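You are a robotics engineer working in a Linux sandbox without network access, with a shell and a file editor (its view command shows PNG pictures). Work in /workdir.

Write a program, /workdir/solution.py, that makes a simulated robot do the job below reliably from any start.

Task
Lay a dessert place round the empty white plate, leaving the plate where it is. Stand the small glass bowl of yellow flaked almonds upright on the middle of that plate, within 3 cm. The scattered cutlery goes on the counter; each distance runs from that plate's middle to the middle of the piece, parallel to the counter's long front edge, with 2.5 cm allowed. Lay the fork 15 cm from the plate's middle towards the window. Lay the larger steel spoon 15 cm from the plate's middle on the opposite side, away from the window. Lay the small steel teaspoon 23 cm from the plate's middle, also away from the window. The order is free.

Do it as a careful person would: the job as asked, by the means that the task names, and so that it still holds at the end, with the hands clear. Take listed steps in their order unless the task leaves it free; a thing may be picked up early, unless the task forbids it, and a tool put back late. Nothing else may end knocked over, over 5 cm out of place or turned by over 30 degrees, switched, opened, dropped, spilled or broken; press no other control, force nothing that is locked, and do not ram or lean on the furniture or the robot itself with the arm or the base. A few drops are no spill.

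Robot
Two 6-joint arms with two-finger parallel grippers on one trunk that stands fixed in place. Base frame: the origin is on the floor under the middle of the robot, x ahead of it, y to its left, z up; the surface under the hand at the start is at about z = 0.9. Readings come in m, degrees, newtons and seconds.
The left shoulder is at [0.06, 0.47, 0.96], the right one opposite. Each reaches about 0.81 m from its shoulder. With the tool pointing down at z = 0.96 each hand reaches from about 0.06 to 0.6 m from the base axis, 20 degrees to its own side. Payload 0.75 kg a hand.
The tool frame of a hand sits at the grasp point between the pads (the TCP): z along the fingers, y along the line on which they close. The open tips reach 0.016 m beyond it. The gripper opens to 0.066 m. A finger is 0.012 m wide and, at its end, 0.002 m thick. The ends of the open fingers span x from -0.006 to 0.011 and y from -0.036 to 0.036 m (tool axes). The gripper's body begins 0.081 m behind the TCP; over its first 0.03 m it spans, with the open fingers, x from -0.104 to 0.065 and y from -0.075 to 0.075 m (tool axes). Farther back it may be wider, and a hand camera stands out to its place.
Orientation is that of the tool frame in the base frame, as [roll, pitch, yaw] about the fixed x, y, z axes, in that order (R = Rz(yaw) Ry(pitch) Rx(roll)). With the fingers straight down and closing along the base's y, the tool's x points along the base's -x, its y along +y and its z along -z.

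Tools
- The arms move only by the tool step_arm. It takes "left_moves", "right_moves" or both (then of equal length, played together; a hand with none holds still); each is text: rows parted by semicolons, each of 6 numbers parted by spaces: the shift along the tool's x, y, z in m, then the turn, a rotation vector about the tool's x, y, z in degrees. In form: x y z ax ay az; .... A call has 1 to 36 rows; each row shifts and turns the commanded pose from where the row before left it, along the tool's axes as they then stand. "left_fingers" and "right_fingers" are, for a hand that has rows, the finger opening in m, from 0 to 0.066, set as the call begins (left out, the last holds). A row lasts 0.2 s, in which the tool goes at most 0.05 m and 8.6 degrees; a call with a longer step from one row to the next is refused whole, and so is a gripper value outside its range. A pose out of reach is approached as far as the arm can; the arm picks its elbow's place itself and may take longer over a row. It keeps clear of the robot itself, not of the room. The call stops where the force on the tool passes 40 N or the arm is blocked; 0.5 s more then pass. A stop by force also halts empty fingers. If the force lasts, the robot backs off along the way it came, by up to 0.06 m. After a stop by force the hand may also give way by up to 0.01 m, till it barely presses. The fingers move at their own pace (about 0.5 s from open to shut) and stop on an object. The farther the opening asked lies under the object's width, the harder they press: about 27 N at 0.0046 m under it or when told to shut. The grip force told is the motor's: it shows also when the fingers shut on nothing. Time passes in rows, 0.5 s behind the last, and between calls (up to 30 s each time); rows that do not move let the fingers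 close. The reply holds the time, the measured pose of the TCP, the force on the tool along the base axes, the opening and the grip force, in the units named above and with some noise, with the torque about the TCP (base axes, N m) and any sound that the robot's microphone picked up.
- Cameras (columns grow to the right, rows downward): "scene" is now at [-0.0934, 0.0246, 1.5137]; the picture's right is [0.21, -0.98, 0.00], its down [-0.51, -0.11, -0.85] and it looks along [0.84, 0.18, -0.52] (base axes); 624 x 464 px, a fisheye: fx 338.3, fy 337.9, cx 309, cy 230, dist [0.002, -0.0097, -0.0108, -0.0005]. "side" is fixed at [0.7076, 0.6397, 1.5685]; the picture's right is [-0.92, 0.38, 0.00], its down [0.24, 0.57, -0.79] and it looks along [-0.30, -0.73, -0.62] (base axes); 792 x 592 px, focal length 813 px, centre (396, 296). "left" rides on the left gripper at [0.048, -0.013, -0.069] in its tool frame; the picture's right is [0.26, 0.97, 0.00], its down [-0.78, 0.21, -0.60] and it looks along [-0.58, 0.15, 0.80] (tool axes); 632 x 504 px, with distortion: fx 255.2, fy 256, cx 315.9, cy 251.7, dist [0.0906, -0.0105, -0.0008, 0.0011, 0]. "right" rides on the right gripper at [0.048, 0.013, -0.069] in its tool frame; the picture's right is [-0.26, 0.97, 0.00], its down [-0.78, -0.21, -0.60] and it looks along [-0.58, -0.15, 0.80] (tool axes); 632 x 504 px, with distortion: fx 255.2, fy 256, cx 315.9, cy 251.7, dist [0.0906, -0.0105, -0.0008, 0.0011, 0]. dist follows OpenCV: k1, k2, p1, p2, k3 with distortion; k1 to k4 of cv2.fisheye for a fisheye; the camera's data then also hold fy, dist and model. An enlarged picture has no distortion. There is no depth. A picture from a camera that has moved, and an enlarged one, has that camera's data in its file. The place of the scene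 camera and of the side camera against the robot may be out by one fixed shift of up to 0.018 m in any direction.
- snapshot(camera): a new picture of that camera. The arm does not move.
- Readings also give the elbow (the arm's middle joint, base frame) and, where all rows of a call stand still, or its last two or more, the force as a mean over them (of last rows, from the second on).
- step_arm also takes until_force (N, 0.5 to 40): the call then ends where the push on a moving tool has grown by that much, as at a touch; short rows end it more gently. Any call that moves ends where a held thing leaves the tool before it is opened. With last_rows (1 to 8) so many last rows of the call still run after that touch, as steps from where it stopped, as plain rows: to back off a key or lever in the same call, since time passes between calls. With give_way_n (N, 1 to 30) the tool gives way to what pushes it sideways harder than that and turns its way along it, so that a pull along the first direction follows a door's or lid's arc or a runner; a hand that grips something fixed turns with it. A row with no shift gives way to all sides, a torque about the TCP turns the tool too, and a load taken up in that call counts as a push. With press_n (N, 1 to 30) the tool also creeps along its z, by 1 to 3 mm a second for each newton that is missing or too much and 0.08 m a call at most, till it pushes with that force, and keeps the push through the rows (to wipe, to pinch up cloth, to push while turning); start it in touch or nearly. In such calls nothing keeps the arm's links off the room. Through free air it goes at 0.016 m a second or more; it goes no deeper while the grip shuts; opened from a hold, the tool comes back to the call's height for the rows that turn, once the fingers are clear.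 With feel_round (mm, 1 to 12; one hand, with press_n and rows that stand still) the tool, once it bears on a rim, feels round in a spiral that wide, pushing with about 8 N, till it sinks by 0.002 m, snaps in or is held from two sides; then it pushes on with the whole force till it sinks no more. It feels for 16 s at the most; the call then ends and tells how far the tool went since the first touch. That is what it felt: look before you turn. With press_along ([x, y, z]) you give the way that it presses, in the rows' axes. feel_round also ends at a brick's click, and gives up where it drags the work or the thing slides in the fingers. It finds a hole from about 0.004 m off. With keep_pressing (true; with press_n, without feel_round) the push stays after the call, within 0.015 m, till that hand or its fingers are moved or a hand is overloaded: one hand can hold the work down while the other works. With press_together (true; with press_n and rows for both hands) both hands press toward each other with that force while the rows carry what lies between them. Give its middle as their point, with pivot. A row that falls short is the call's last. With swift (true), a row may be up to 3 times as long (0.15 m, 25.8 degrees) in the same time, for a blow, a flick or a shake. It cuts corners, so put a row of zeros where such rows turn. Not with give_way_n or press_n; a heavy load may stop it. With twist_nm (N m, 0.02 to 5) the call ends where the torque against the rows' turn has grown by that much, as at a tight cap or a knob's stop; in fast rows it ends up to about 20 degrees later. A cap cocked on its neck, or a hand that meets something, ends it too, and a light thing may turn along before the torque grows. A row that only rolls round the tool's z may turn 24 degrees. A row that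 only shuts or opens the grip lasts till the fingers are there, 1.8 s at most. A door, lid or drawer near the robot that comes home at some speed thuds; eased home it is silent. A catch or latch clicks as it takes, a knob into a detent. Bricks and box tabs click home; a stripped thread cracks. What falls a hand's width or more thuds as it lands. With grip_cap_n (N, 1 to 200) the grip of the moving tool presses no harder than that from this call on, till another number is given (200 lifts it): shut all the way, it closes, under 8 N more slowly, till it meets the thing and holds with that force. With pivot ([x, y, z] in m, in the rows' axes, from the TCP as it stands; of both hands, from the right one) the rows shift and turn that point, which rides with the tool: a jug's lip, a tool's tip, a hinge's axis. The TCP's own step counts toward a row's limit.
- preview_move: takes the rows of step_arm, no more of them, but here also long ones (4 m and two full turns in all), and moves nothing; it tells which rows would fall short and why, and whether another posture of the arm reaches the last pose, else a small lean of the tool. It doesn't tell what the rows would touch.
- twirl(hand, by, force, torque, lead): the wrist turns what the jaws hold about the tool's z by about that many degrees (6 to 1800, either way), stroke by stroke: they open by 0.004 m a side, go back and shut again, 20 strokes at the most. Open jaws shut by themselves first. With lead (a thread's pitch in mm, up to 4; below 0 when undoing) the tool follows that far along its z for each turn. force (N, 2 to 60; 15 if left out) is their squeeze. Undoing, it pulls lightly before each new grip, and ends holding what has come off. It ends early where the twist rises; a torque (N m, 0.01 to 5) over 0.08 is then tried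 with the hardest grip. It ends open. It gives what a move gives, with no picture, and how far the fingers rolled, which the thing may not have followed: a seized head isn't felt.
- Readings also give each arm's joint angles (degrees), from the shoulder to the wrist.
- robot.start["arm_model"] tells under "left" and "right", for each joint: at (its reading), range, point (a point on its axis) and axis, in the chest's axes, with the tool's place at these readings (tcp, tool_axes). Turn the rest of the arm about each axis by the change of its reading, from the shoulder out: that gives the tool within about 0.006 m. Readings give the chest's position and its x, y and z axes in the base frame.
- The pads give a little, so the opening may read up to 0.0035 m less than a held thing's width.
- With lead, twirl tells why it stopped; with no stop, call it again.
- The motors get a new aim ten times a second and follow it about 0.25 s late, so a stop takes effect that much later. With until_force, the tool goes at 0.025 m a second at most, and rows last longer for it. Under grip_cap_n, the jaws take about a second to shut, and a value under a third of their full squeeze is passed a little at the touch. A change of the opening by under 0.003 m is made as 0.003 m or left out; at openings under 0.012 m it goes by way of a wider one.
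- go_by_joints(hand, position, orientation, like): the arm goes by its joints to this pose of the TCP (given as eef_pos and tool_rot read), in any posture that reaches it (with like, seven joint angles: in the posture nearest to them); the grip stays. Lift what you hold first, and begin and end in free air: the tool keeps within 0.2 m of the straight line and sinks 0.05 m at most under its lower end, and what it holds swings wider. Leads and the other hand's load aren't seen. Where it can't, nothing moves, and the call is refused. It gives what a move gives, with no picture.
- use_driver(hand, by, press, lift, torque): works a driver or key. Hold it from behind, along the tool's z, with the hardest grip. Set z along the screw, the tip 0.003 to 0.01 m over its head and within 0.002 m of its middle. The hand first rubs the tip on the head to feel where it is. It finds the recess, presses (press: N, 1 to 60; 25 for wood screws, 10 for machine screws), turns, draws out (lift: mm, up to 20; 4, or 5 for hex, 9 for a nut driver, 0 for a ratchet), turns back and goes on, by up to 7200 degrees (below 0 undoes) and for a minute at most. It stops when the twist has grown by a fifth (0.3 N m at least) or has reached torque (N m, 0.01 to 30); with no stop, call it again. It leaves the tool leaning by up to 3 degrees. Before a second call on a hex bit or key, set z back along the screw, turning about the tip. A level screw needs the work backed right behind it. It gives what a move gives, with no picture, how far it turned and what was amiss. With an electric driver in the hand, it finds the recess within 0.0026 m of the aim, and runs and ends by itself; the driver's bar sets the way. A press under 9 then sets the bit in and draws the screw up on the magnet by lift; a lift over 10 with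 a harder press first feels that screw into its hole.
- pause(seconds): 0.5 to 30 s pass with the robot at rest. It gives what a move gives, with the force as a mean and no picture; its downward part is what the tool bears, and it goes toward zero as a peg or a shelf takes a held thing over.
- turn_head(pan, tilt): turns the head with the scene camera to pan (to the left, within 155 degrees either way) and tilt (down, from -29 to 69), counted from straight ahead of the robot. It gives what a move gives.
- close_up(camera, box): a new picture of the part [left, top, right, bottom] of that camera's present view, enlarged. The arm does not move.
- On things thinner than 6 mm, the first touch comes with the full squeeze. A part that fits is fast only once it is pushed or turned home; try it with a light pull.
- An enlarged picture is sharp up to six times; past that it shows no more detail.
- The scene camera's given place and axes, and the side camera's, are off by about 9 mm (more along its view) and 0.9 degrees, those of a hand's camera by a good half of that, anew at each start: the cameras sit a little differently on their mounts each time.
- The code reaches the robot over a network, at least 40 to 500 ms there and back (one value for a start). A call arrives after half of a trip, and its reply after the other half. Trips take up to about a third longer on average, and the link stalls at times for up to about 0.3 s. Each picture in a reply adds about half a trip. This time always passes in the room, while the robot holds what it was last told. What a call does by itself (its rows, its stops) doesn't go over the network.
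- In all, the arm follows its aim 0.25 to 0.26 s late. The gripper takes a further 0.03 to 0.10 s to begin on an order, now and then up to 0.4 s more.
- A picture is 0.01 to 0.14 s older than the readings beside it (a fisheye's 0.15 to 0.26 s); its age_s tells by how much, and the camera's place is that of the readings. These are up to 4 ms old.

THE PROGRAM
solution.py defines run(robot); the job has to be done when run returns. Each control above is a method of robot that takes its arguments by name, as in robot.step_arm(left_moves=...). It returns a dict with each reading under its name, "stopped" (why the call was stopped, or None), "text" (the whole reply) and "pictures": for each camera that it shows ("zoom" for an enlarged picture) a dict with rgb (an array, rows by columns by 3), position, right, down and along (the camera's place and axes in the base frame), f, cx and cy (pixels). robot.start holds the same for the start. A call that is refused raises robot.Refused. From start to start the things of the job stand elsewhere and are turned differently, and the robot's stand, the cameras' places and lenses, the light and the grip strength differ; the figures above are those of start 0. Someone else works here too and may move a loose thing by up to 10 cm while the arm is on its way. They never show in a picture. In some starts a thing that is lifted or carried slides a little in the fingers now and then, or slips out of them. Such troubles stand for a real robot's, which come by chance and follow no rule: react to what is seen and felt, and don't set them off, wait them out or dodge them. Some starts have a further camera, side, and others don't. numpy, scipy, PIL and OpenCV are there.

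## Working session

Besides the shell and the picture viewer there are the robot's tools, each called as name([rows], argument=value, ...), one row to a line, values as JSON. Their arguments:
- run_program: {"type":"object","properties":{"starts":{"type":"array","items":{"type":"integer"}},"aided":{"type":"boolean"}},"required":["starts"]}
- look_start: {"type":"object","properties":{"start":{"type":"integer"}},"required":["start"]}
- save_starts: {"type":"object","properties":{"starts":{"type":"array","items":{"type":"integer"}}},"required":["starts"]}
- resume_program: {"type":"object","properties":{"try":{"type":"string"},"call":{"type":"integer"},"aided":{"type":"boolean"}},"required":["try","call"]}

Start 0 reads:
time: 0.0
left_eef_pos: [0.274, 0.0969, 1.1028]
left_tool_rot: [179.3, -0.3, 180.0]
left_ft_force: [-0.5, -0.1, -0.1]
left_torque: [-0.05, 0.0, -0.02]
left_gripper_width: 0.066
left_grip_force: 0.0
left_joint angles: [60.2, 16.3, 0.0, 59.9, 0.0, 104.5, 60.1]
left_elbow: [0.13, 0.347, 1.231]
right_eef_pos: [0.3074, -0.1766, 1.1038]
right_tool_rot: [-179.5, -0.3, -179.9]
right_ft_force: [0.4, 0.0, 0.3]
right_torque: [0.03, -0.01, 0.0]
right_gripper_width: 0.066
right_grip_force: 0.0
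right_joint angles: [49.9, 5.9, 0.0, 74.3, 0.0, 100.4, 49.8]
right_elbow: [0.1178, -0.4011, 1.2521]
chest position: [0.0001, -0.0001, 0.9599]
chest axes: [[1.0, 0.0, 0.0], [0.0, 1.0, 0.0], [0.0, 0.0, 1.0]]
head pan, tilt: [12.3, 31.2]
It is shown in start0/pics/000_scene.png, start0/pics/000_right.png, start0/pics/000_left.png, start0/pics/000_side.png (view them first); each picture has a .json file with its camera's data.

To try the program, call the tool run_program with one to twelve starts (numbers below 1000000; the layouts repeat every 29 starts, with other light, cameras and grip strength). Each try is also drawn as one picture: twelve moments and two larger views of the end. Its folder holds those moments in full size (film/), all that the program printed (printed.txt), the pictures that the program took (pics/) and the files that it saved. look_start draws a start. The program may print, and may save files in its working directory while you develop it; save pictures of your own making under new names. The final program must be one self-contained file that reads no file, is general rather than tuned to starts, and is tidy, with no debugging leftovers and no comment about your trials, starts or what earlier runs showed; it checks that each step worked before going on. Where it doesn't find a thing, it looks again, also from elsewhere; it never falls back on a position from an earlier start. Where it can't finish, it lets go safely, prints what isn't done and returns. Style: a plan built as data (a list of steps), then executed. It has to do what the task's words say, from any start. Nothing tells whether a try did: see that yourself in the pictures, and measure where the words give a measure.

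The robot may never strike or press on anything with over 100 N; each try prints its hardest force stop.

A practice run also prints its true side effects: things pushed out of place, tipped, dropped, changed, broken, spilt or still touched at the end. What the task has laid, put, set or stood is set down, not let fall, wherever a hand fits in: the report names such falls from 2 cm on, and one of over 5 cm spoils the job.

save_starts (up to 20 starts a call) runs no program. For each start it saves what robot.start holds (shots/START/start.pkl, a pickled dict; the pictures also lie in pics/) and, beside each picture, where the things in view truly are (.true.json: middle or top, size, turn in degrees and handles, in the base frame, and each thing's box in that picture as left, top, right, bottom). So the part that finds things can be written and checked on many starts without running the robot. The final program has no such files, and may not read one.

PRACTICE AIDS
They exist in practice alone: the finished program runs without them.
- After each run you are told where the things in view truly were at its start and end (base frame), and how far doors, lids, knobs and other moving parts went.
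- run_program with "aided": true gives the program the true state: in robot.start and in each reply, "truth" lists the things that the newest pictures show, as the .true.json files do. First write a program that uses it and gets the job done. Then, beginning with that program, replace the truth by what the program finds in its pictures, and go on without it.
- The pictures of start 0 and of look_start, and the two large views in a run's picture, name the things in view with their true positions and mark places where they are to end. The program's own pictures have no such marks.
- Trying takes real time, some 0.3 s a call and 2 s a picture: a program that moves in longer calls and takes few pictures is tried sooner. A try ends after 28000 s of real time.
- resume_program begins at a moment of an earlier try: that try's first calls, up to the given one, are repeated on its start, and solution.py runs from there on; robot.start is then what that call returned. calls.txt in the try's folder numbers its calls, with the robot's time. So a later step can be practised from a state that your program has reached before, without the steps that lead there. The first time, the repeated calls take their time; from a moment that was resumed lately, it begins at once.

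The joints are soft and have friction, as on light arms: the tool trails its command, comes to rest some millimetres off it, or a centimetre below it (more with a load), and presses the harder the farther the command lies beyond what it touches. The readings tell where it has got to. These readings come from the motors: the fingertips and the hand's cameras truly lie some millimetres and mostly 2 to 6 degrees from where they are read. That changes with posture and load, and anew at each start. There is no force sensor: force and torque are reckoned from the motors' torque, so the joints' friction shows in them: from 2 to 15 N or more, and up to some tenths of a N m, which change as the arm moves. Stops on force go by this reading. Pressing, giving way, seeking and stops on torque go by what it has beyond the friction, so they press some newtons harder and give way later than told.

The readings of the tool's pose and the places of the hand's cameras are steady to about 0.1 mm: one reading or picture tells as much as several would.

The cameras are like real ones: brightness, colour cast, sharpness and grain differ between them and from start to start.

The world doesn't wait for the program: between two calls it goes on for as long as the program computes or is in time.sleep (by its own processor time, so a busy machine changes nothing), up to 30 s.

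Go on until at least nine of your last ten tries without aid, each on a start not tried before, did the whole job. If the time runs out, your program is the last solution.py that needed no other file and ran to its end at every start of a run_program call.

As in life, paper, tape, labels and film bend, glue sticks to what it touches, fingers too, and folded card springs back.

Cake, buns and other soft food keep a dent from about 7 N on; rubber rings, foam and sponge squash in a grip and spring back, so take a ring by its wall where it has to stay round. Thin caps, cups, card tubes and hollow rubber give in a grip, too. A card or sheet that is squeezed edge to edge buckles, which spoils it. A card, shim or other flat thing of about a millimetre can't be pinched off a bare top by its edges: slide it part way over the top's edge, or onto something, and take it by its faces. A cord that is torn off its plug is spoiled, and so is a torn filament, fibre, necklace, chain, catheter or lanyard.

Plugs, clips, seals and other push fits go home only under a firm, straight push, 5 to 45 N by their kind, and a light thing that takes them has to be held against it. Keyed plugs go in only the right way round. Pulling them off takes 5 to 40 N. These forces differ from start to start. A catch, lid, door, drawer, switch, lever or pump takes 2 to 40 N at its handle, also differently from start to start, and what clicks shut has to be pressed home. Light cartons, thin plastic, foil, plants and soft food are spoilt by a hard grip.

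```bash
cd /workdir; ls -laR . | head -60; cat start0/pics/*.json; nproc; free -g; python3 -c "import cv2, scipy, numpy, sys; print(cv2.__version__, scipy.__version__, numpy.__version__, sys.version)"; pip list 2>/dev/null
```

```text
.:
total 16
drwxr-xr-x  4 agent agent 4096 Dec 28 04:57 .
drwxr-xr-x 22 root  root  4096 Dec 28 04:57 ..
drwxr-xr-x  2 agent agent 4096 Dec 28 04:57 pics
drwxr-xr-x  3 agent agent 4096 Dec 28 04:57 start0

./pics:
total 8
drwxr-xr-x 2 agent agent 4096 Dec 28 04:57 .
drwxr-xr-x 4 agent agent 4096 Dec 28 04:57 ..

./start0:
total 12
drwxr-xr-x 3 agent agent 4096 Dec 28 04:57 .
drwxr-xr-x 4 agent agent 4096 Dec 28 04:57 ..
drwxr-xr-x 2 agent agent 4096 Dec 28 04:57 pics

./start0/pics:
total 2252
drwxr-xr-x 2 agent agent   4096 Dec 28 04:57 .
drwxr-xr-x 3 agent agent   4096 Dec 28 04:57 ..
-rw-r--r-- 1 agent agent    275 Jan  1  1970 000_left.json
-rw-r--r-- 1 agent agent 503303 Jan  1  1970 000_left.png
-rw-r--r-- 1 agent agent    279 Jan  1  1970 000_right.json
-rw-r--r-- 1 agent agent 475268 Jan  1  1970 000_right.png
-rw-r--r-- 1 agent agent    275 Jan  1  1970 000_scene.json
-rw-r--r-- 1 agent agent 434232 Jan  1  1970 000_scene.png
-rw-r--r-- 1 agent agent    195 Jan  1  1970 000_side.json
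-rw-r--r-- 1 agent agent 856679 Jan  1  1970 000_side.png
{"position": [0.2258, 0.0834, 1.1726], "right": [-0.2552, 0.9668, 0.0128], "down": [0.7786, 0.1976, 0.5956], "along": [0.5734, 0.162, -0.8031], "f": 255.2, "cx": 315.9, "cy": 251.7, "fy": 256.0, "dist": [0.0906, -0.0105, -0.0008, 0.0011, 0], "model": "radial", "age_s": 0.03}{"position": [0.2602, -0.1632, 1.1729], "right": [0.2549, 0.9669, -0.0089], "down": [0.7789, -0.1999, 0.5945], "along": [0.5731, -0.1585, -0.804], "f": 255.2, "cx": 315.9, "cy": 251.7, "fy": 256.0, "dist": [0.0906, -0.0105, -0.0008, 0.0011, 0], "model": "radial", "age_s": 0.025}{"position": [-0.0934, 0.0246, 1.5137], "right": [0.2123, -0.9772, 0.0], "down": [-0.5068, -0.1101, -0.855], "along": [0.8355, 0.1815, -0.5186], "f": 338.3, "cx": 309.0, "cy": 230.0, "fy": 337.9, "dist": [0.002, -0.0097, -0.0108, -0.0005], "model": "fisheye", "age_s": 0.188}{"position": [0.7076, 0.6397, 1.5685], "right": [-0.9247, 0.3808, 0.0], "down": [0.2358, 0.5726, -0.7852], "along": [-0.299, -0.726, -0.6193], "f": 813.3, "cx": 396.0, "cy": 296.0, "age_s": 0.11}2
               total        used        free      shared  buff/cache   available
Mem:               3           0           3           0           0           3
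Swap:              0           0           0
4.12.0 1.16.1 2.3.5 3.13.15 (main, Aug  5 2026, 12:25:43) [GCC 15.3.0]
```

View /workdir/start0/pics/000_scene.png

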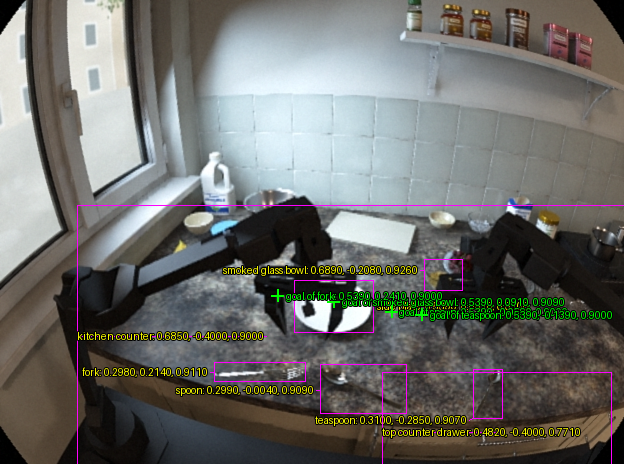

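View /workdir/start0/pics/000_right.png

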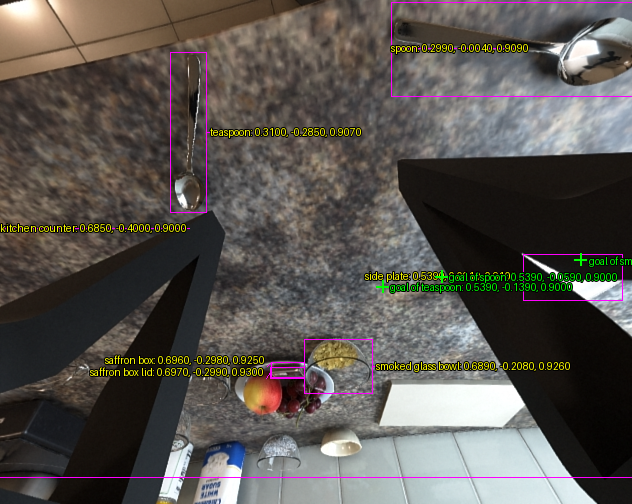

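View /workdir/start0/pics/000_left.png

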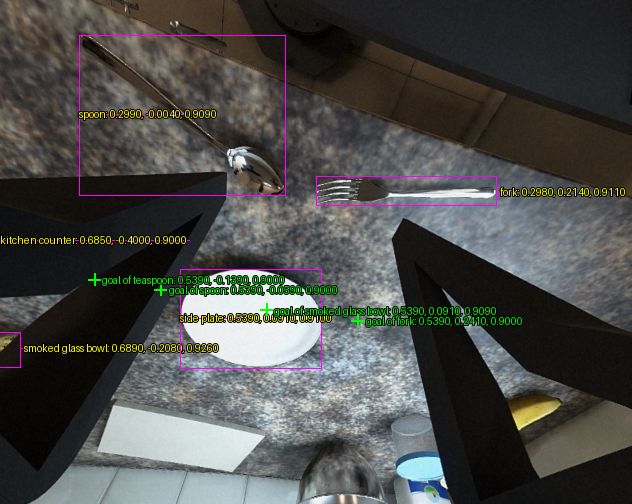

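View /workdir/start0/pics/000_side.png

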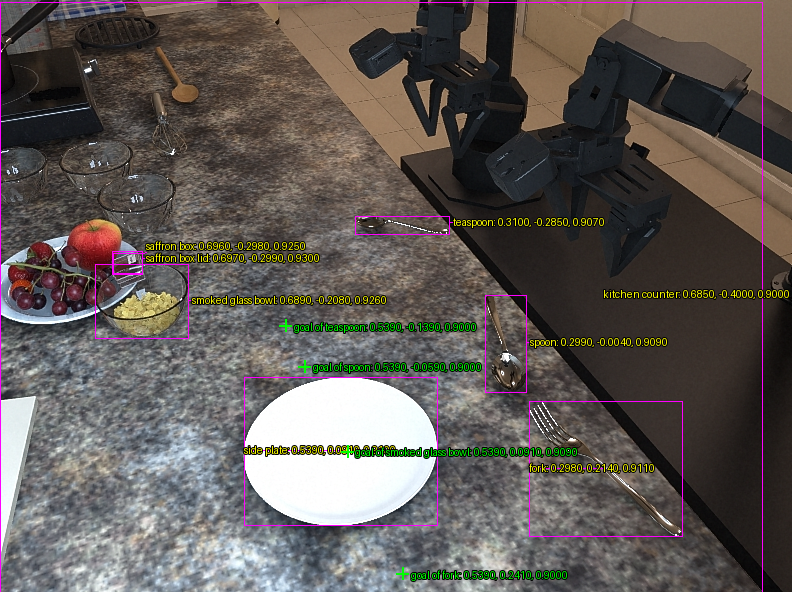

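save_starts(starts=[0,1,2,3,4,5,6,7,8,9,10,11,12,13,14,15,16,17,18,19])

```text
shots/0: start.pkl, pics/000_scene.true.json, pics/000_right.true.json, pics/000_left.true.json, pics/000_side.true.json
shots/1: start.pkl, pics/000_scene.true.json, pics/000_right.true.json, pics/000_left.true.json, pics/000_side.true.json
shots/2: start.pkl, pics/000_scene.true.json, pics/000_right.true.json, pics/000_left.true.json, pics/000_side.true.json
shots/3: start.pkl, pics/000_scene.true.json, pics/000_right.true.json, pics/000_left.true.json, pics/000_side.true.json
shots/4: start.pkl, pics/000_scene.true.json, pics/000_right.true.json, pics/000_left.true.json, pics/000_side.true.json
shots/5: start.pkl, pics/000_scene.true.json, pics/000_right.true.json, pics/000_left.true.json, pics/000_side.true.json
shots/6: start.pkl, pics/000_scene.true.json, pics/000_right.true.json, pics/000_left.true.json, pics/000_side.true.json
shots/7: start.pkl, pics/000_scene.true.json, pics/000_right.true.json, pics/000_left.true.json, pics/000_side.true.json
shots/8: start.pkl, pics/000_scene.true.json, pics/000_right.true.json, pics/000_left.true.json, pics/000_side.true.json
shots/9: start.pkl, pics/000_scene.true.json, pics/000_right.true.json, pics/000_left.true.json, pics/000_side.true.json
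shots/10: start.pkl, pics/000_scene.true.json, pics/000_right.true.json, pics/000_left.true.json, pics/000_side.true.json
shots/11: start.pkl, pics/000_scene.true.json, pics/000_right.true.json, pics/000_left.true.json, pics/000_side.true.json
shots/12: start.pkl, pics/000_scene.true.json, pics/000_right.true.json, pics/000_left.true.json, pics/000_side.true.json
shots/13: start.pkl, pics/000_scene.true.json, pics/000_right.true.json, pics/000_left.true.json, pics/000_side.true.json
shots/14: start.pkl, pics/000_scene.true.json, pics/000_right.true.json, pics/000_left.true.json, pics/000_side.true.json
shots/15: start.pkl, pics/000_scene.true.json, pics/000_right.true.json, pics/000_left.true.json, pics/000_side.true.json
shots/16: start.pkl, pics/000_scene.true.json, pics/000_right.true.json, pics/000_left.true.json, pics/000_side.true.json
shots/17: start.pkl, pics/000_scene.true.json, pics/000_right.true.json, pics/000_left.true.json, pics/000_side.true.json
shots/18: start.pkl, pics/000_scene.true.json, pics/000_right.true.json, pics/000_left.true.json, pics/000_side.true.json
shots/19: start.pkl, pics/000_scene.true.json, pics/000_right.true.json, pics/000_left.true.json, pics/000_side.true.json
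```

```bash
cd /workdir; ls -R shots/0; cat shots/0/pics/000_scene.true.json; echo; cat shots/0/pics/000_right.true.json; echo; python3 -c "
import pickle,pprint
s=pickle.load(open('shots/0/start.pkl','rb'))
for k,v in s.items():
    if k=='pictures':
        for c,p in v.items(): print(c,{a:(b if a!='rgb' else b.shape) for a,b in p.items()})
    else: print(k, repr(v))
"
```

```text
shots/0:
pics
start.pkl

shots/0/pics:
000_left.json
000_left.png
000_left.true.json
000_right.json
000_right.png
000_right.true.json
000_scene.json
000_scene.png
000_scene.true.json
000_side.json
000_side.png
000_side.true.json
{"time_s": 0.0, "things": [{"name": "smoked glass bowl", "centre": [0.689, -0.208, 0.926], "size": [0.111, 0.109, 0.053], "yaw": -90.0, "tilt": 0, "foot_top_z": [0.9, 0.953], "box": [424, 259, 462, 290]}, {"name": "side plate", "centre": [0.539, 0.091, 0.91], "size": [0.2, 0.197, 0.02], "yaw": -90.0, "tilt": 0, "foot_top_z": [0.9, 0.92], "box": [294, 280, 373, 332]}, {"name": "fork", "centre": [0.298, 0.214, 0.911], "size": [0.195, 0.025, 0.022], "yaw": -75.0, "tilt": 0, "foot_top_z": [0.9, 0.922], "handles": [[0.291, 0.24, 0.907]], "box": [214, 362, 305, 381]}, {"name": "kitchen counter", "top": [0.685, -0.4, 0.9], "size": [1.86, 0.83], "yaw": -90.0, "box": [77, 205, 678, 469]}, {"name": "spoon", "centre": [0.299, -0.004, 0.909], "size": [0.189, 0.039, 0.018], "yaw": 70.0, "tilt": 0, "foot_top_z": [0.9, 0.918], "handles": [[0.29, -0.029, 0.908]], "box": [320, 364, 406, 413]}, {"name": "teaspoon", "centre": [0.31, -0.285, 0.907], "size": [0.14, 0.029, 0.014], "yaw": -30.0, "tilt": 0, "foot_top_z": [0.9, 0.914], "handles": [[0.293, -0.275, 0.907]], "box": [473, 369, 502, 418]}, {"name": "top counter drawer", "centre": [0.482, -0.4, 0.771], "handles": [[0.237, -0.4,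 0.789]], "moves": "slides", "axis": [-1.0, 0.0, 0.0], "now": 0.0, "shut_open": [0.0, 0.475], "box": [382, 372, 611, 485]}, {"name": "saffron box lid", "centre": [0.697, -0.299, 0.93], "size": [0.054, 0.036, 0.006], "yaw": -92.0, "tilt": 12, "foot_top_z": [0.921, 0.939]}, {"name": "saffron box", "centre": [0.696, -0.298, 0.925], "size": [0.052, 0.034, 0.014], "yaw": -92.0, "tilt": 12, "foot_top_z": [0.913, 0.937]}]}
{"time_s": 0.0, "things": [{"name": "smoked glass bowl", "centre": [0.689, -0.208, 0.926], "size": [0.111, 0.109, 0.053], "yaw": -90.0, "tilt": 0, "foot_top_z": [0.9, 0.953], "box": [304, 339, 372, 393]}, {"name": "side plate", "centre": [0.539, 0.091, 0.91], "size": [0.2, 0.197, 0.02], "yaw": -90.0, "tilt": 0, "foot_top_z": [0.9, 0.92], "box": [523, 254, 622, 300]}, {"name": "fork", "centre": [0.298, 0.214, 0.911], "size": [0.195, 0.025, 0.022], "yaw": -75.0, "tilt": 0, "foot_top_z": [0.9, 0.922], "handles": [[0.291, 0.24, 0.907]]}, {"name": "kitchen counter", "top": [0.685, -0.4, 0.9], "size": [1.86, 0.83], "yaw": -90.0, "box": [-26, -24, 661, 477]}, {"name": "spoon", "centre": [0.299, -0.004, 0.909], "size": [0.189, 0.039, 0.018], "yaw": 70.0, "tilt": 0, "foot_top_z": [0.9, 0.918], "handles": [[0.29, -0.029, 0.908]], "box": [391, 2, 649, 96]}, {"name": "teaspoon", "centre": [0.31, -0.285, 0.907], "size": [0.14, 0.029, 0.014], "yaw": -30.0, "tilt": 0, "foot_top_z": [0.9, 0.914], "handles": [[0.293, -0.275, 0.907]], "box": [170, 52, 206, 212]}, {"name": "top counter drawer", "centre": [0.482, -0.4, 0.771], "handles": [[0.237, -0.4, 0.789]], "moves": "slides", "axis": [-1.0, 0.0, 0.0], "now": 0.0, "shut_open": [0.0, 0.475]}, {"name": "saffron box lid", "centre": [0.697, -0.299, 0.93], "size": [0.054, 0.036, 0.006], "yaw": -92.0, "tilt": 12, "foot_top_z": [0.921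, 0.939], "box": [270, 367, 304, 378]}, {"name": "saffron box", "centre": [0.696, -0.298, 0.925], "size": [0.052, 0.034, 0.014], "yaw": -92.0, "tilt": 12, "foot_top_z": [0.913, 0.937], "box": [271, 362, 304, 377]}]}
stopped None
text 'time: 0.0\nleft_eef_pos: [0.274, 0.0969, 1.1028]\nleft_tool_rot: [179.3, -0.3, 180.0]\nleft_ft_force: [-0.5, -0.1, -0.1]\nleft_torque: [-0.05, 0.0, -0.02]\nleft_gripper_width: 0.066\nleft_grip_force: 0.0\nleft_joint angles: [60.2, 16.3, 0.0, 59.9, 0.0, 104.5, 60.1]\nleft_elbow: [0.13, 0.347, 1.231]\nright_eef_pos: [0.3074, -0.1766, 1.1038]\nright_tool_rot: [-179.5, -0.3, -179.9]\nright_ft_force: [0.4, 0.0, 0.3]\nright_torque: [0.03, -0.01, 0.0]\nright_gripper_width: 0.066\nright_grip_force: 0.0\nright_joint angles: [49.9, 5.9, 0.0, 74.3, 0.0, 100.4, 49.8]\nright_elbow: [0.1178, -0.4011, 1.2521]\nchest position: [0.0001, -0.0001, 0.9599]\nchest axes: [[1.0, 0.0, 0.0], [0.0, 1.0, 0.0], [0.0, 0.0, 1.0]]\nhead pan, tilt: [12.3, 31.2]'
time 0.0
left_eef_pos [0.274, 0.0969, 1.1028]
left_tool_rot [179.3, -0.3, 180.0]
left_ft_force [-0.5, -0.1, -0.1]
left_torque [-0.05, 0.0, -0.02]
left_gripper_width 0.066
left_grip_force 0.0
left_joint angles [60.2, 16.3, 0.0, 59.9, 0.0, 104.5, 60.1]
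left_elbow [0.13, 0.347, 1.231]
right_eef_pos [0.3074, -0.1766, 1.1038]
right_tool_rot [-179.5, -0.3, -179.9]
right_ft_force [0.4, 0.0, 0.3]
right_torque [0.03, -0.01, 0.0]
right_gripper_width 0.066
right_grip_force 0.0
right_joint angles [49.9, 5.9, 0.0, 74.3, 0.0, 100.4, 49.8]
right_elbow [0.1178, -0.4011, 1.2521]
chest position [0.0001, -0.0001, 0.9599]
chest axes [[1.0, 0.0, 0.0], [0.0, 1.0, 0.0], [0.0, 0.0, 1.0]]
head pan, tilt [12.3, 31.2]
scene {'position': array([-0.0934,  0.0246,  1.5137]), 'right': array([ 0.2123, -0.9772,  0.    ]), 'down': array([-0.5068, -0.1101, -0.855 ]), 'along': array([ 0.8355,  0.1815, -0.5186]), 'f': 338.3, 'cx': 309.0, 'cy': 230.0, 'fy': 337.9, 'dist': array([ 0.002 , -0.0097, -0.0108, -0.0005]), 'model': 'fisheye', 'age_s': 0.188, 'rgb': (464, 624, 3)}
right {'position': array([ 0.2602, -0.1632,  1.1729]), 'right': array([ 0.2549,  0.9669, -0.0089]), 'down': array([ 0.7789, -0.1999,  0.5945]), 'along': array([ 0.5731, -0.1585, -0.804 ]), 'f': 255.2, 'cx': 315.9, 'cy': 251.7, 'fy': 256.0, 'dist': array([ 0.0906, -0.0105, -0.0008,  0.0011,  0.    ]), 'model': 'radial', 'age_s': 0.025, 'rgb': (504, 632, 3)}
left {'position': array([0.2258, 0.0834, 1.1726]), 'right': array([-0.2552,  0.9668,  0.0128]), 'down': array([0.7786, 0.1976, 0.5956]), 'along': array([ 0.5734,  0.162 , -0.8031]), 'f': 255.2, 'cx': 315.9, 'cy': 251.7, 'fy': 256.0, 'dist': array([ 0.0906, -0.0105, -0.0008,  0.0011,  0.    ]), 'model': 'radial', 'age_s': 0.03, 'rgb': (504, 632, 3)}
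side {'position': array([0.7076, 0.6397, 1.5685]), 'right': array([-0.9247,  0.3808,  0.    ]), 'down': array([ 0.2358,  0.5726, -0.7852]), 'along': array([-0.299 , -0.726 , -0.6193]), 'f': 813.3, 'cx': 396.0, 'cy': 296.0, 'age_s': 0.11, 'rgb': (592, 792, 3)}
arm_model {'left': {'at': [60.21, 16.32, 0.0, 59.93, -0.05, 104.52, 60.12], 'range': [[-175.0, 175.0], [-104.0, 70.0], [0.0, 0.0], [2.0, 178.0], [-175.0, 175.0], [-105.0, 126.0], [-175.0, 175.0]], 'point': [[0.06, 0.47, -0.048], [0.06, 0.47, 0.0], [0.06, 0.47, 0.0], [0.1303, 0.3473, 0.2712], [0.2268, 0.1787, 0.3187], [0.2751, 0.0944, 0.3425], [0.2744, 0.0956, 0.2378]], 'axis': [[0.0, 0.0, -1.0], [0.8678, 0.4969, 0.0], [0.0, 0.0, 0.0], [0.8678, 0.4969, 0.0], [-0.4826, 0.8429, -0.2378], [0.8677, 0.497, 0.0008], [0.0059, -0.012, 0.9999]], 'slides': [False, False, False, False, False, False, False], 'tcp': [0.274, 0.0968, 0.1428], 'tool_axes': [[-1.0, 0.0005, 0.0051], [0.0005, 0.9999, 0.012], [-0.0051, 0.012, -0.9999]]}, 'right': {'at': [49.9, 5.91, 0.0, 74.27, -0.02, 100.4, 49.76], 'range': [[-175.0, 175.0], [-104.0, 70.0], [0.0, 0.0], [2.0, 178.0], [-175.0, 175.0], [-105.0, 126.0], [-175.0, 175.0]], 'point': [[0.06, -0.47, -0.0481], [0.06, -0.47, 0.0], [0.06, -0.47, 0.0], [0.1181, -0.401, 0.2923], [0.245, -0.2503, 0.3264], [0.3085, -0.1749, 0.3434], [0.3078, -0.1758, 0.2387]], 'axis': [[0.0, 0.0, 1.0], [-0.7649, 0.6441, 0.0], [0.0, 0.0, 0.0], [-0.7649, 0.6441, 0.0], [0.6347, 0.7537, 0.1704], [-0.7649, 0.6442, -0.0003], [-0.0064, -0.008, -0.9999]], 'slides': [False, False, False, False, False, False, False], 'tcp': [0.3073, -0.1765, 0.1437], 'tool_axes': [[-1.0, -0.0015, 0.0056], [-0.0016, 1.0, -0.008], [-0.0056, -0.008, -1.0]]}}
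```

save_starts(starts=[20,21,22,23,24,25,26,27,28])

```text
shots/20: start.pkl, pics/000_scene.true.json, pics/000_right.true.json, pics/000_left.true.json, pics/000_side.true.json
shots/21: start.pkl, pics/000_scene.true.json, pics/000_right.true.json, pics/000_left.true.json, pics/000_side.true.json
shots/22: start.pkl, pics/000_scene.true.json, pics/000_right.true.json, pics/000_left.true.json, pics/000_side.true.json
shots/23: start.pkl, pics/000_scene.true.json, pics/000_right.true.json, pics/000_left.true.json, pics/000_side.true.json
shots/24: start.pkl, pics/000_scene.true.json, pics/000_right.true.json, pics/000_left.true.json, pics/000_side.true.json
shots/25: start.pkl, pics/000_scene.true.json, pics/000_right.true.json, pics/000_left.true.json, pics/000_side.true.json
shots/26: start.pkl, pics/000_scene.true.json, pics/000_right.true.json, pics/000_left.true.json, pics/000_side.true.json
shots/27: start.pkl, pics/000_scene.true.json, pics/000_right.true.json, pics/000_left.true.json, pics/000_side.true.json
shots/28: start.pkl, pics/000_scene.true.json, pics/000_right.true.json, pics/000_left.true.json, pics/000_side.true.json
```

```bash
cd /workdir; mkdir -p dev; cat > dev/lay.py <<'E'
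import json,pickle,glob
for s in range(29):
    T={}
    for f in glob.glob(f'shots/{s}/pics/*.true.json'):
        for t in json.load(open(f))['things']: T[t['name']]=t
    st=pickle.load(open(f'shots/{s}/start.pkl','rb'))
    def g(n):
        t=T.get(n)
        if not t: return 'none'
        c=t.get('centre',t.get('top'))
        return '%.3f %6.3f %4d'%(c[0],c[1],t['yaw'])
    print('%2d'%s,' | '.join(g(n) for n in ['side plate','smoked glass bowl','fork','spoon','teaspoon','kitchen counter']), T['side plate']['size'],T['smoked glass bowl']['size'], T['fork']['size'][0],T['spoon']['size'][0],T['teaspoon']['size'][0],T['kitchen counter']['top'][2], st['head pan, tilt'])
    print('      ',[ (n,T[n].get('centre')) for n in T if n not in ['side plate','smoked glass bowl','fork','spoon','teaspoon','kitchen counter','top counter drawer','saffron box lid']], st['left_eef_pos'], st['right_eef_pos'],list(st['pictures']))
E
python3 dev/lay.py
python3 - <<'E'
import cv2,numpy as np
for cam,name in (('scene','sc'),('side','si')):
  for k in range(0,29,12):
    ims=[]
    for s in range(k,min(k+12,29)):
        im=cv2.imread(f'/workdir/shots/{s}/pics/000_{cam}.png'); 
        im=cv2.resize(im,(520,390),interpolation=cv2.INTER_AREA); cv2.putText(im,str(s),(10,30),0,1,(0,255,0),2); ims.append(im)
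    while len(ims)%4: ims.append(np.zeros_like(ims[0]))
    cv2.imwrite(f'/workdir/dev/m_{name}{k}.png',np.vstack([np.hstack(ims[i:i+4]) for i in range(0,len(ims),4)]))
E
```

```text
 0 0.539  0.091  -90 | 0.689 -0.208  -90 | 0.298  0.214  -75 | 0.299 -0.004   70 | 0.310 -0.285  -30 | 0.685 -0.400  -90 [0.2, 0.197, 0.02] [0.111, 0.109, 0.053] 0.195 0.189 0.14 0.9 [12.3, 31.2]
       [('saffron box', [0.696, -0.298, 0.925])] [0.274, 0.0969, 1.1028] [0.3074, -0.1766, 1.1038] ['scene', 'right', 'left', 'side']
 1 0.547  0.100  -90 | 0.689 -0.208  -90 | 0.305  0.177  -75 | 0.318 -0.150   70 | 0.545 -0.321  -30 | 0.685 -0.400  -90 [0.2, 0.197, 0.02] [0.111, 0.109, 0.053] 0.195 0.189 0.14 0.9 [-4.6, 61.5]
       [('whisk', [0.575, -0.73, 0.927]), ('wooden spoon', [0.517, -0.97, 0.908])] [0.2757, 0.0911, 1.1026] [0.3071, -0.7399, 1.0919] ['scene', 'right', 'left', 'side']
 2 0.593  0.067  -90 | 0.739 -0.258  -90 | 0.372  0.167  -75 | 0.358 -0.195   70 | 0.512 -0.312  -30 | 0.735 -0.450  -90 [0.2, 0.197, 0.02] [0.111, 0.109, 0.053] 0.195 0.189 0.14 0.9 [-9.4, 46.8]
       [] [0.281, 0.0722, 1.1029] [0.2319, -0.6766, 1.1291] ['scene', 'right', 'left', 'side']
 3 0.548  0.263  -90 | 0.689 -0.108  -90 | 0.354  0.292  -75 | 0.317  0.036   70 | 0.497 -0.237  -30 | 0.685 -0.300  -90 [0.2, 0.197, 0.02] [0.111, 0.109, 0.053] 0.195 0.189 0.14 0.9 [12.1, 58.6]
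       [('whisk', [0.575, -0.63, 0.927]), ('wooden spoon', [0.517, -0.87, 0.908]), ('hob heat dial', [0.669, -0.88, 0.937]), ('fluted glass bowl', [0.7, -0.475, 0.928])] [0.3058, 0.1792, 1.1038] [0.3712, -0.6623, 1.0893] ['scene', 'right', 'left', 'side']
 4 0.590  0.146  -90 | 0.689 -0.258  -90 | 0.331  0.143  -75 | 0.456 -0.199   70 | 0.325 -0.325  -30 | 0.685 -0.450  -90 [0.2, 0.197, 0.02] [0.111, 0.109, 0.053] 0.195 0.189 0.14 0.9 [-10.5, 48.9]
       [('whisk', [0.575, -0.78, 0.927])] [0.2637, 0.1203, 1.1032] [0.2436, -0.6655, 1.1211] ['scene', 'right', 'left', 'side']
 5 0.502  0.113  -90 | 0.689 -0.209  -90 | 0.346  0.160  -75 | 0.463 -0.116   70 | 0.427 -0.294  -30 | 0.685 -0.400  -90 [0.2, 0.197, 0.02] [0.111, 0.109, 0.053] 0.195 0.189 0.14 0.9 [-9.1, 63.6]
       [('whisk', [0.575, -0.73, 0.927]), ('wooden spoon', [0.517, -0.97, 0.908]), ('fluted glass bowl', [0.7, -0.575, 0.928])] [0.2655, 0.1186, 1.1387] [0.3165, -0.7303, 1.0887] ['scene', 'right', 'left', 'side']
 6 0.564  0.045  -90 | 0.689 -0.309  -90 | 0.269  0.176  -75 | 0.292 -0.080   70 | 0.546 -0.295  -30 | 0.685 -0.500  -90 [0.2, 0.197, 0.02] [0.111, 0.109, 0.053] 0.195 0.189 0.14 0.9 [-0.5, 61.5]
       [('whisk', [0.575, -0.83, 0.927]), ('wooden spoon', [0.517, -1.07, 0.908]), ('fluted glass bowl', [0.658, -0.544, 0.928])] [0.272, 0.1005, 1.1031] [0.2916, -0.7532, 1.0908] ['scene', 'right', 'left', 'side']
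 7 0.542  0.036  -90 | 0.689 -0.309  -90 | 0.275 -0.057  -75 | 0.414 -0.182   70 | 0.441 -0.359  -30 | 0.685 -0.500  -90 [0.2, 0.197, 0.02] [0.111, 0.109, 0.053] 0.195 0.189 0.14 0.9 [-11.9, 39.9]
       [] [0.2886, 0.0338, 1.1013] [0.3153, -0.276, 1.1259] ['scene', 'right', 'left', 'side']
 8 0.567  0.083  -90 | 0.689 -0.209  -90 | 0.365  0.269  -75 | 0.374 -0.234   70 | 0.524 -0.235  -30 | 0.685 -0.400  -90 [0.2, 0.197, 0.02] [0.111, 0.109, 0.053] 0.195 0.189 0.14 0.9 [17.7, 24.5]
       [('whisk', [0.575, -0.73, 0.927]), ('wooden spoon', [0.517, -0.97, 0.908])] [0.2739, 0.0956, 1.1299] [0.3088, -0.7377, 1.0929] ['scene', 'right', 'left', 'side']
 9 0.563  0.063  -90 | 0.689 -0.308  -90 | 0.343  0.036  -75 | 0.306 -0.180   70 | 0.494 -0.477  -30 | 0.685 -0.500  -90 [0.2, 0.197, 0.02] [0.111, 0.109, 0.053] 0.195 0.189 0.14 0.9 [-2.9, 30.0]
       [] [0.2874, 0.0426, 1.1021] [0.2137, -0.6914, 1.1428] ['scene', 'right', 'left', 'side']
10 0.522  0.058  -90 | 0.689 -0.209  -90 | 0.292  0.158  -75 | 0.291 -0.136   70 | 0.523 -0.248  -30 | 0.685 -0.400  -90 [0.2, 0.197, 0.02] [0.111, 0.109, 0.053] 0.195 0.189 0.14 0.9 [8.2, 60.6]
       [('saffron box', [0.696, -0.298, 0.925])] [0.2744, 0.0957, 1.1029] [0.2996, -0.1892, 1.1036] ['scene', 'right', 'left', 'side']
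11 0.517 -0.040  -90 | 0.689 -0.208  -90 | 0.351  0.249  -75 | 0.341 -0.050   70 | 0.338 -0.315  -30 | 0.685 -0.400  -90 [0.2, 0.197, 0.02] [0.111, 0.109, 0.053] 0.195 0.189 0.14 0.9 [-4.9, 25.4]
       [('whisk', [0.575, -0.73, 0.927]), ('wooden spoon', [0.517, -0.97, 0.908])] [0.2792, 0.0794, 1.1031] [0.2777, -0.7638, 1.0921] ['scene', 'right', 'left', 'side']
12 0.533  0.248  -90 | 0.689 -0.158  -90 | 0.335  0.228  -75 | 0.279  0.013   70 | 0.468 -0.301  -30 | 0.685 -0.350  -90 [0.2, 0.197, 0.02] [0.111, 0.109, 0.053] 0.195 0.189 0.14 0.9 [8.8, 42.4]
       [('whisk', [0.575, -0.68, 0.927]), ('wooden spoon', [0.517, -0.92, 0.908]), ('fluted glass bowl', [0.659, -0.393, 0.928]), ('hob heat dial', [0.669, -0.93, 0.937])] [0.2628, 0.1235, 1.104] [0.3591, -0.6798, 1.0914] ['scene', 'right', 'left', 'side']
13 0.505  0.091  -90 | 0.689 -0.258  -90 | 0.304  0.145  -75 | 0.362 -0.154   70 | 0.454 -0.436  -30 | 0.685 -0.450  -90 [0.2, 0.197, 0.02] [0.111, 0.109, 0.053] 0.195 0.189 0.14 0.9 [-2.8, 65.8]
       [('whisk', [0.575, -0.78, 0.927]), ('wooden spoon', [0.517, -1.02, 0.908])] [0.2748, 0.0921, 1.1028] [0.2889, -0.7549, 1.0913] ['scene', 'right', 'left', 'side']
14 0.537  0.090  -90 | 0.689 -0.308  -90 | 0.368  0.155  -75 | 0.370 -0.112   70 | 0.485 -0.463  -30 | 0.685 -0.500  -90 [0.2, 0.197, 0.02] [0.111, 0.109, 0.053] 0.195 0.189 0.14 0.9 [-15.9, 39.1]
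       [('whisk', [0.575, -0.83, 0.927]), ('wooden spoon', [0.517, -1.07, 0.908])] [0.2847, 0.0573, 1.1022] [0.2892, -0.7549, 1.0909] ['scene', 'right', 'left', 'side']
15 0.549  0.121  -90 | 0.689 -0.208  -90 | 0.352  0.199  -75 | 0.331 -0.082   70 | 0.410 -0.334  -30 | 0.685 -0.400  -90 [0.2, 0.197, 0.02] [0.111, 0.109, 0.053] 0.195 0.189 0.14 0.9 [-10.1, 51.2]
       [('whisk', [0.575, -0.73, 0.927]), ('wooden spoon', [0.517, -0.97, 0.908]), ('fluted glass bowl', [0.7, -0.575, 0.928])] [0.2781, 0.0827, 1.1021] [0.3165, -0.7297, 1.0895] ['scene', 'right', 'left', 'side']
16 0.522  0.096  -90 | 0.689 -0.209  -90 | 0.353  0.285  -75 | 0.427 -0.125   70 | 0.324 -0.311  -30 | 0.685 -0.400  -90 [0.2, 0.197, 0.02] [0.111, 0.109, 0.053] 0.195 0.189 0.14 0.9 [10.5, 62.8]
       [('whisk', [0.575, -0.73, 0.927]), ('wooden spoon', [0.517, -0.97, 0.908]), ('fluted glass bowl', [0.7, -0.575, 0.928])] [0.2723, 0.1001, 1.1031] [0.3144, -0.7327, 1.0898] ['scene', 'right', 'left', 'side']
17 0.590  0.069  -90 | 0.689 -0.308  -90 | 0.373  0.028  -75 | 0.309 -0.185   70 | 0.394 -0.491  -30 | 0.685 -0.500  -90 [0.2, 0.197, 0.02] [0.111, 0.109, 0.053] 0.195 0.189 0.14 0.9 [-16.0, 57.9]
       [('whisk', [0.575, -0.83, 0.927]), ('wooden spoon', [0.517, -1.07, 0.908])] [0.279, 0.0792, 1.1238] [0.2682, -0.7702, 1.0922] ['scene', 'right', 'left', 'side']
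18 0.546  0.047  -90 | 0.689 -0.309  -90 | 0.281  0.174  -75 | 0.284 -0.181   70 | 0.502 -0.436  -30 | 0.685 -0.500  -90 [0.2, 0.197, 0.02] [0.111, 0.109, 0.053] 0.195 0.189 0.14 0.9 [12.6, 54.5]
       [] [0.2814, 0.0716, 1.1028] [0.2171, -0.6876, 1.1264] ['scene', 'right', 'left', 'side']
19 0.574  0.070  -90 | 0.689 -0.258  -90 | 0.316  0.023  -75 | 0.288 -0.210   70 | 0.489 -0.350  -30 | 0.685 -0.450  -90 [0.2, 0.197, 0.02] [0.111, 0.109, 0.053] 0.195 0.189 0.14 0.9 [17.0, 31.6]
       [('whisk', [0.575, -0.78, 0.927]), ('wooden spoon', [0.517, -1.02, 0.908])] [0.2806, 0.0743, 1.1028] [0.2791, -0.7626, 1.0934] ['scene', 'right', 'left', 'side']
20 0.584 -0.058  -90 | 0.689 -0.309  -90 | 0.282  0.157  -75 | 0.296 -0.162   70 | 0.539 -0.402  -30 | 0.685 -0.500  -90 [0.2, 0.197, 0.02] [0.111, 0.109, 0.053] 0.195 0.189 0.14 0.9 [12.3, 33.3]
       [] [0.2864, 0.0495, 1.1015] [0.3045, -0.2871, 1.1337] ['scene', 'right', 'left', 'side']
21 0.541  0.053  -90 | 0.689 -0.209  -90 | 0.283  0.134  -75 | 0.341 -0.170   70 | 0.481 -0.340  -30 | 0.685 -0.400  -90 [0.2, 0.197, 0.02] [0.111, 0.109, 0.053] 0.195 0.189 0.14 0.9 [4.4, 39.4]
       [('whisk', [0.575, -0.73, 0.927]), ('wooden spoon', [0.517, -0.97, 0.908])] [0.2761, 0.0889, 1.1026] [0.2269, -0.6808, 1.1244] ['scene', 'right', 'left', 'side']
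22 0.532 -0.041  -90 | 0.689 -0.208  -90 | 0.275  0.066  -75 | 0.307 -0.195   70 | 0.477 -0.387  -30 | 0.685 -0.400  -90 [0.2, 0.197, 0.02] [0.111, 0.109, 0.053] 0.195 0.189 0.14 0.9 [7.1, 44.9]
       [] [0.285, 0.0544, 1.1022] [0.2813, -0.2162, 1.1545] ['scene', 'right', 'left', 'side']
23 0.535  0.080  -90 | 0.689 -0.258  -90 | 0.271  0.171  -75 | 0.290 -0.136   70 | 0.315 -0.328  -30 | 0.685 -0.450  -90 [0.2, 0.197, 0.02] [0.111, 0.109, 0.053] 0.195 0.189 0.14 0.9 [-2.2, 41.3]
       [('whisk', [0.575, -0.78, 0.927]), ('wooden spoon', [0.517, -1.02, 0.908])] [0.2822, 0.0697, 1.102] [0.2953, -0.7494, 1.0938] ['scene', 'right', 'left', 'side']
24 0.568 -0.060  -90 | 0.689 -0.308  -90 | 0.336  0.095  -75 | 0.287 -0.173   70 | 0.355 -0.452  -30 | 0.685 -0.500  -90 [0.2, 0.197, 0.02] [0.111, 0.109, 0.053] 0.195 0.189 0.14 0.9 [7.1, 53.3]
       [('window handle', [0.524, 0.679, 1.447]), ('banana', [0.65, 0.52, 0.919])] [0.3002, 0.47, 1.1579] [0.2947, -0.2981, 1.1843] ['scene', 'right', 'left', 'side']
25 0.579  0.079  -90 | 0.689 -0.308  -90 | 0.313  0.159  -75 | 0.338 -0.165   70 | 0.459 -0.344  -30 | 0.685 -0.500  -90 [0.2, 0.197, 0.02] [0.111, 0.109, 0.053] 0.195 0.189 0.14 0.9 [10.0, 35.0]
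       [('whisk', [0.575, -0.83, 0.927]), ('wooden spoon', [0.517, -1.07, 0.908]), ('fluted glass bowl', [0.7, -0.675, 0.928])] [0.2835, 0.0625, 1.1022] [0.2908, -0.7539, 1.0905] ['scene', 'right', 'left', 'side']
26 0.552 -0.075  -90 | 0.689 -0.308  -90 | 0.344  0.027  -75 | 0.362 -0.276   70 | 0.503 -0.390  -30 | 0.685 -0.500  -90 [0.2, 0.197, 0.02] [0.111, 0.109, 0.053] 0.195 0.189 0.14 0.9 [4.7, 63.1]
       [('saffron box', [0.696, -0.398, 0.925]), ('fluted glass bowl', [0.659, -0.543, 0.928]), ('grape', [0.731, -0.381, 0.914]), ('apple', [0.73, -0.452, 0.944])] [0.2881, 0.0361, 1.1015] [0.3282, -0.3509, 1.1041] ['scene', 'right', 'left', 'side']
27 0.534  0.059  -90 | 0.689 -0.209  -90 | 0.285  0.171  -75 | 0.343 -0.233   70 | 0.541 -0.244  -30 | 0.685 -0.400  -90 [0.2, 0.197, 0.02] [0.111, 0.109, 0.053] 0.195 0.189 0.14 0.9 [24.0, 46.0]
       [] [0.2806, 0.075, 1.1023] [0.2584, -0.1323, 1.1033] ['scene', 'right', 'left', 'side']
28 0.560  0.107  -90 | 0.689 -0.259  -90 | 0.340  0.210  -75 | 0.410 -0.119   70 | 0.355 -0.346  -30 | 0.685 -0.450  -90 [0.2, 0.197, 0.02] [0.111, 0.109, 0.053] 0.195 0.189 0.14 0.9 [-1.4, 54.9]
       [('whisk', [0.575, -0.78, 0.927])] [0.2822, 0.0665, 1.1021] [0.2421, -0.6675, 1.1284] ['scene', 'right', 'left', 'side']
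```

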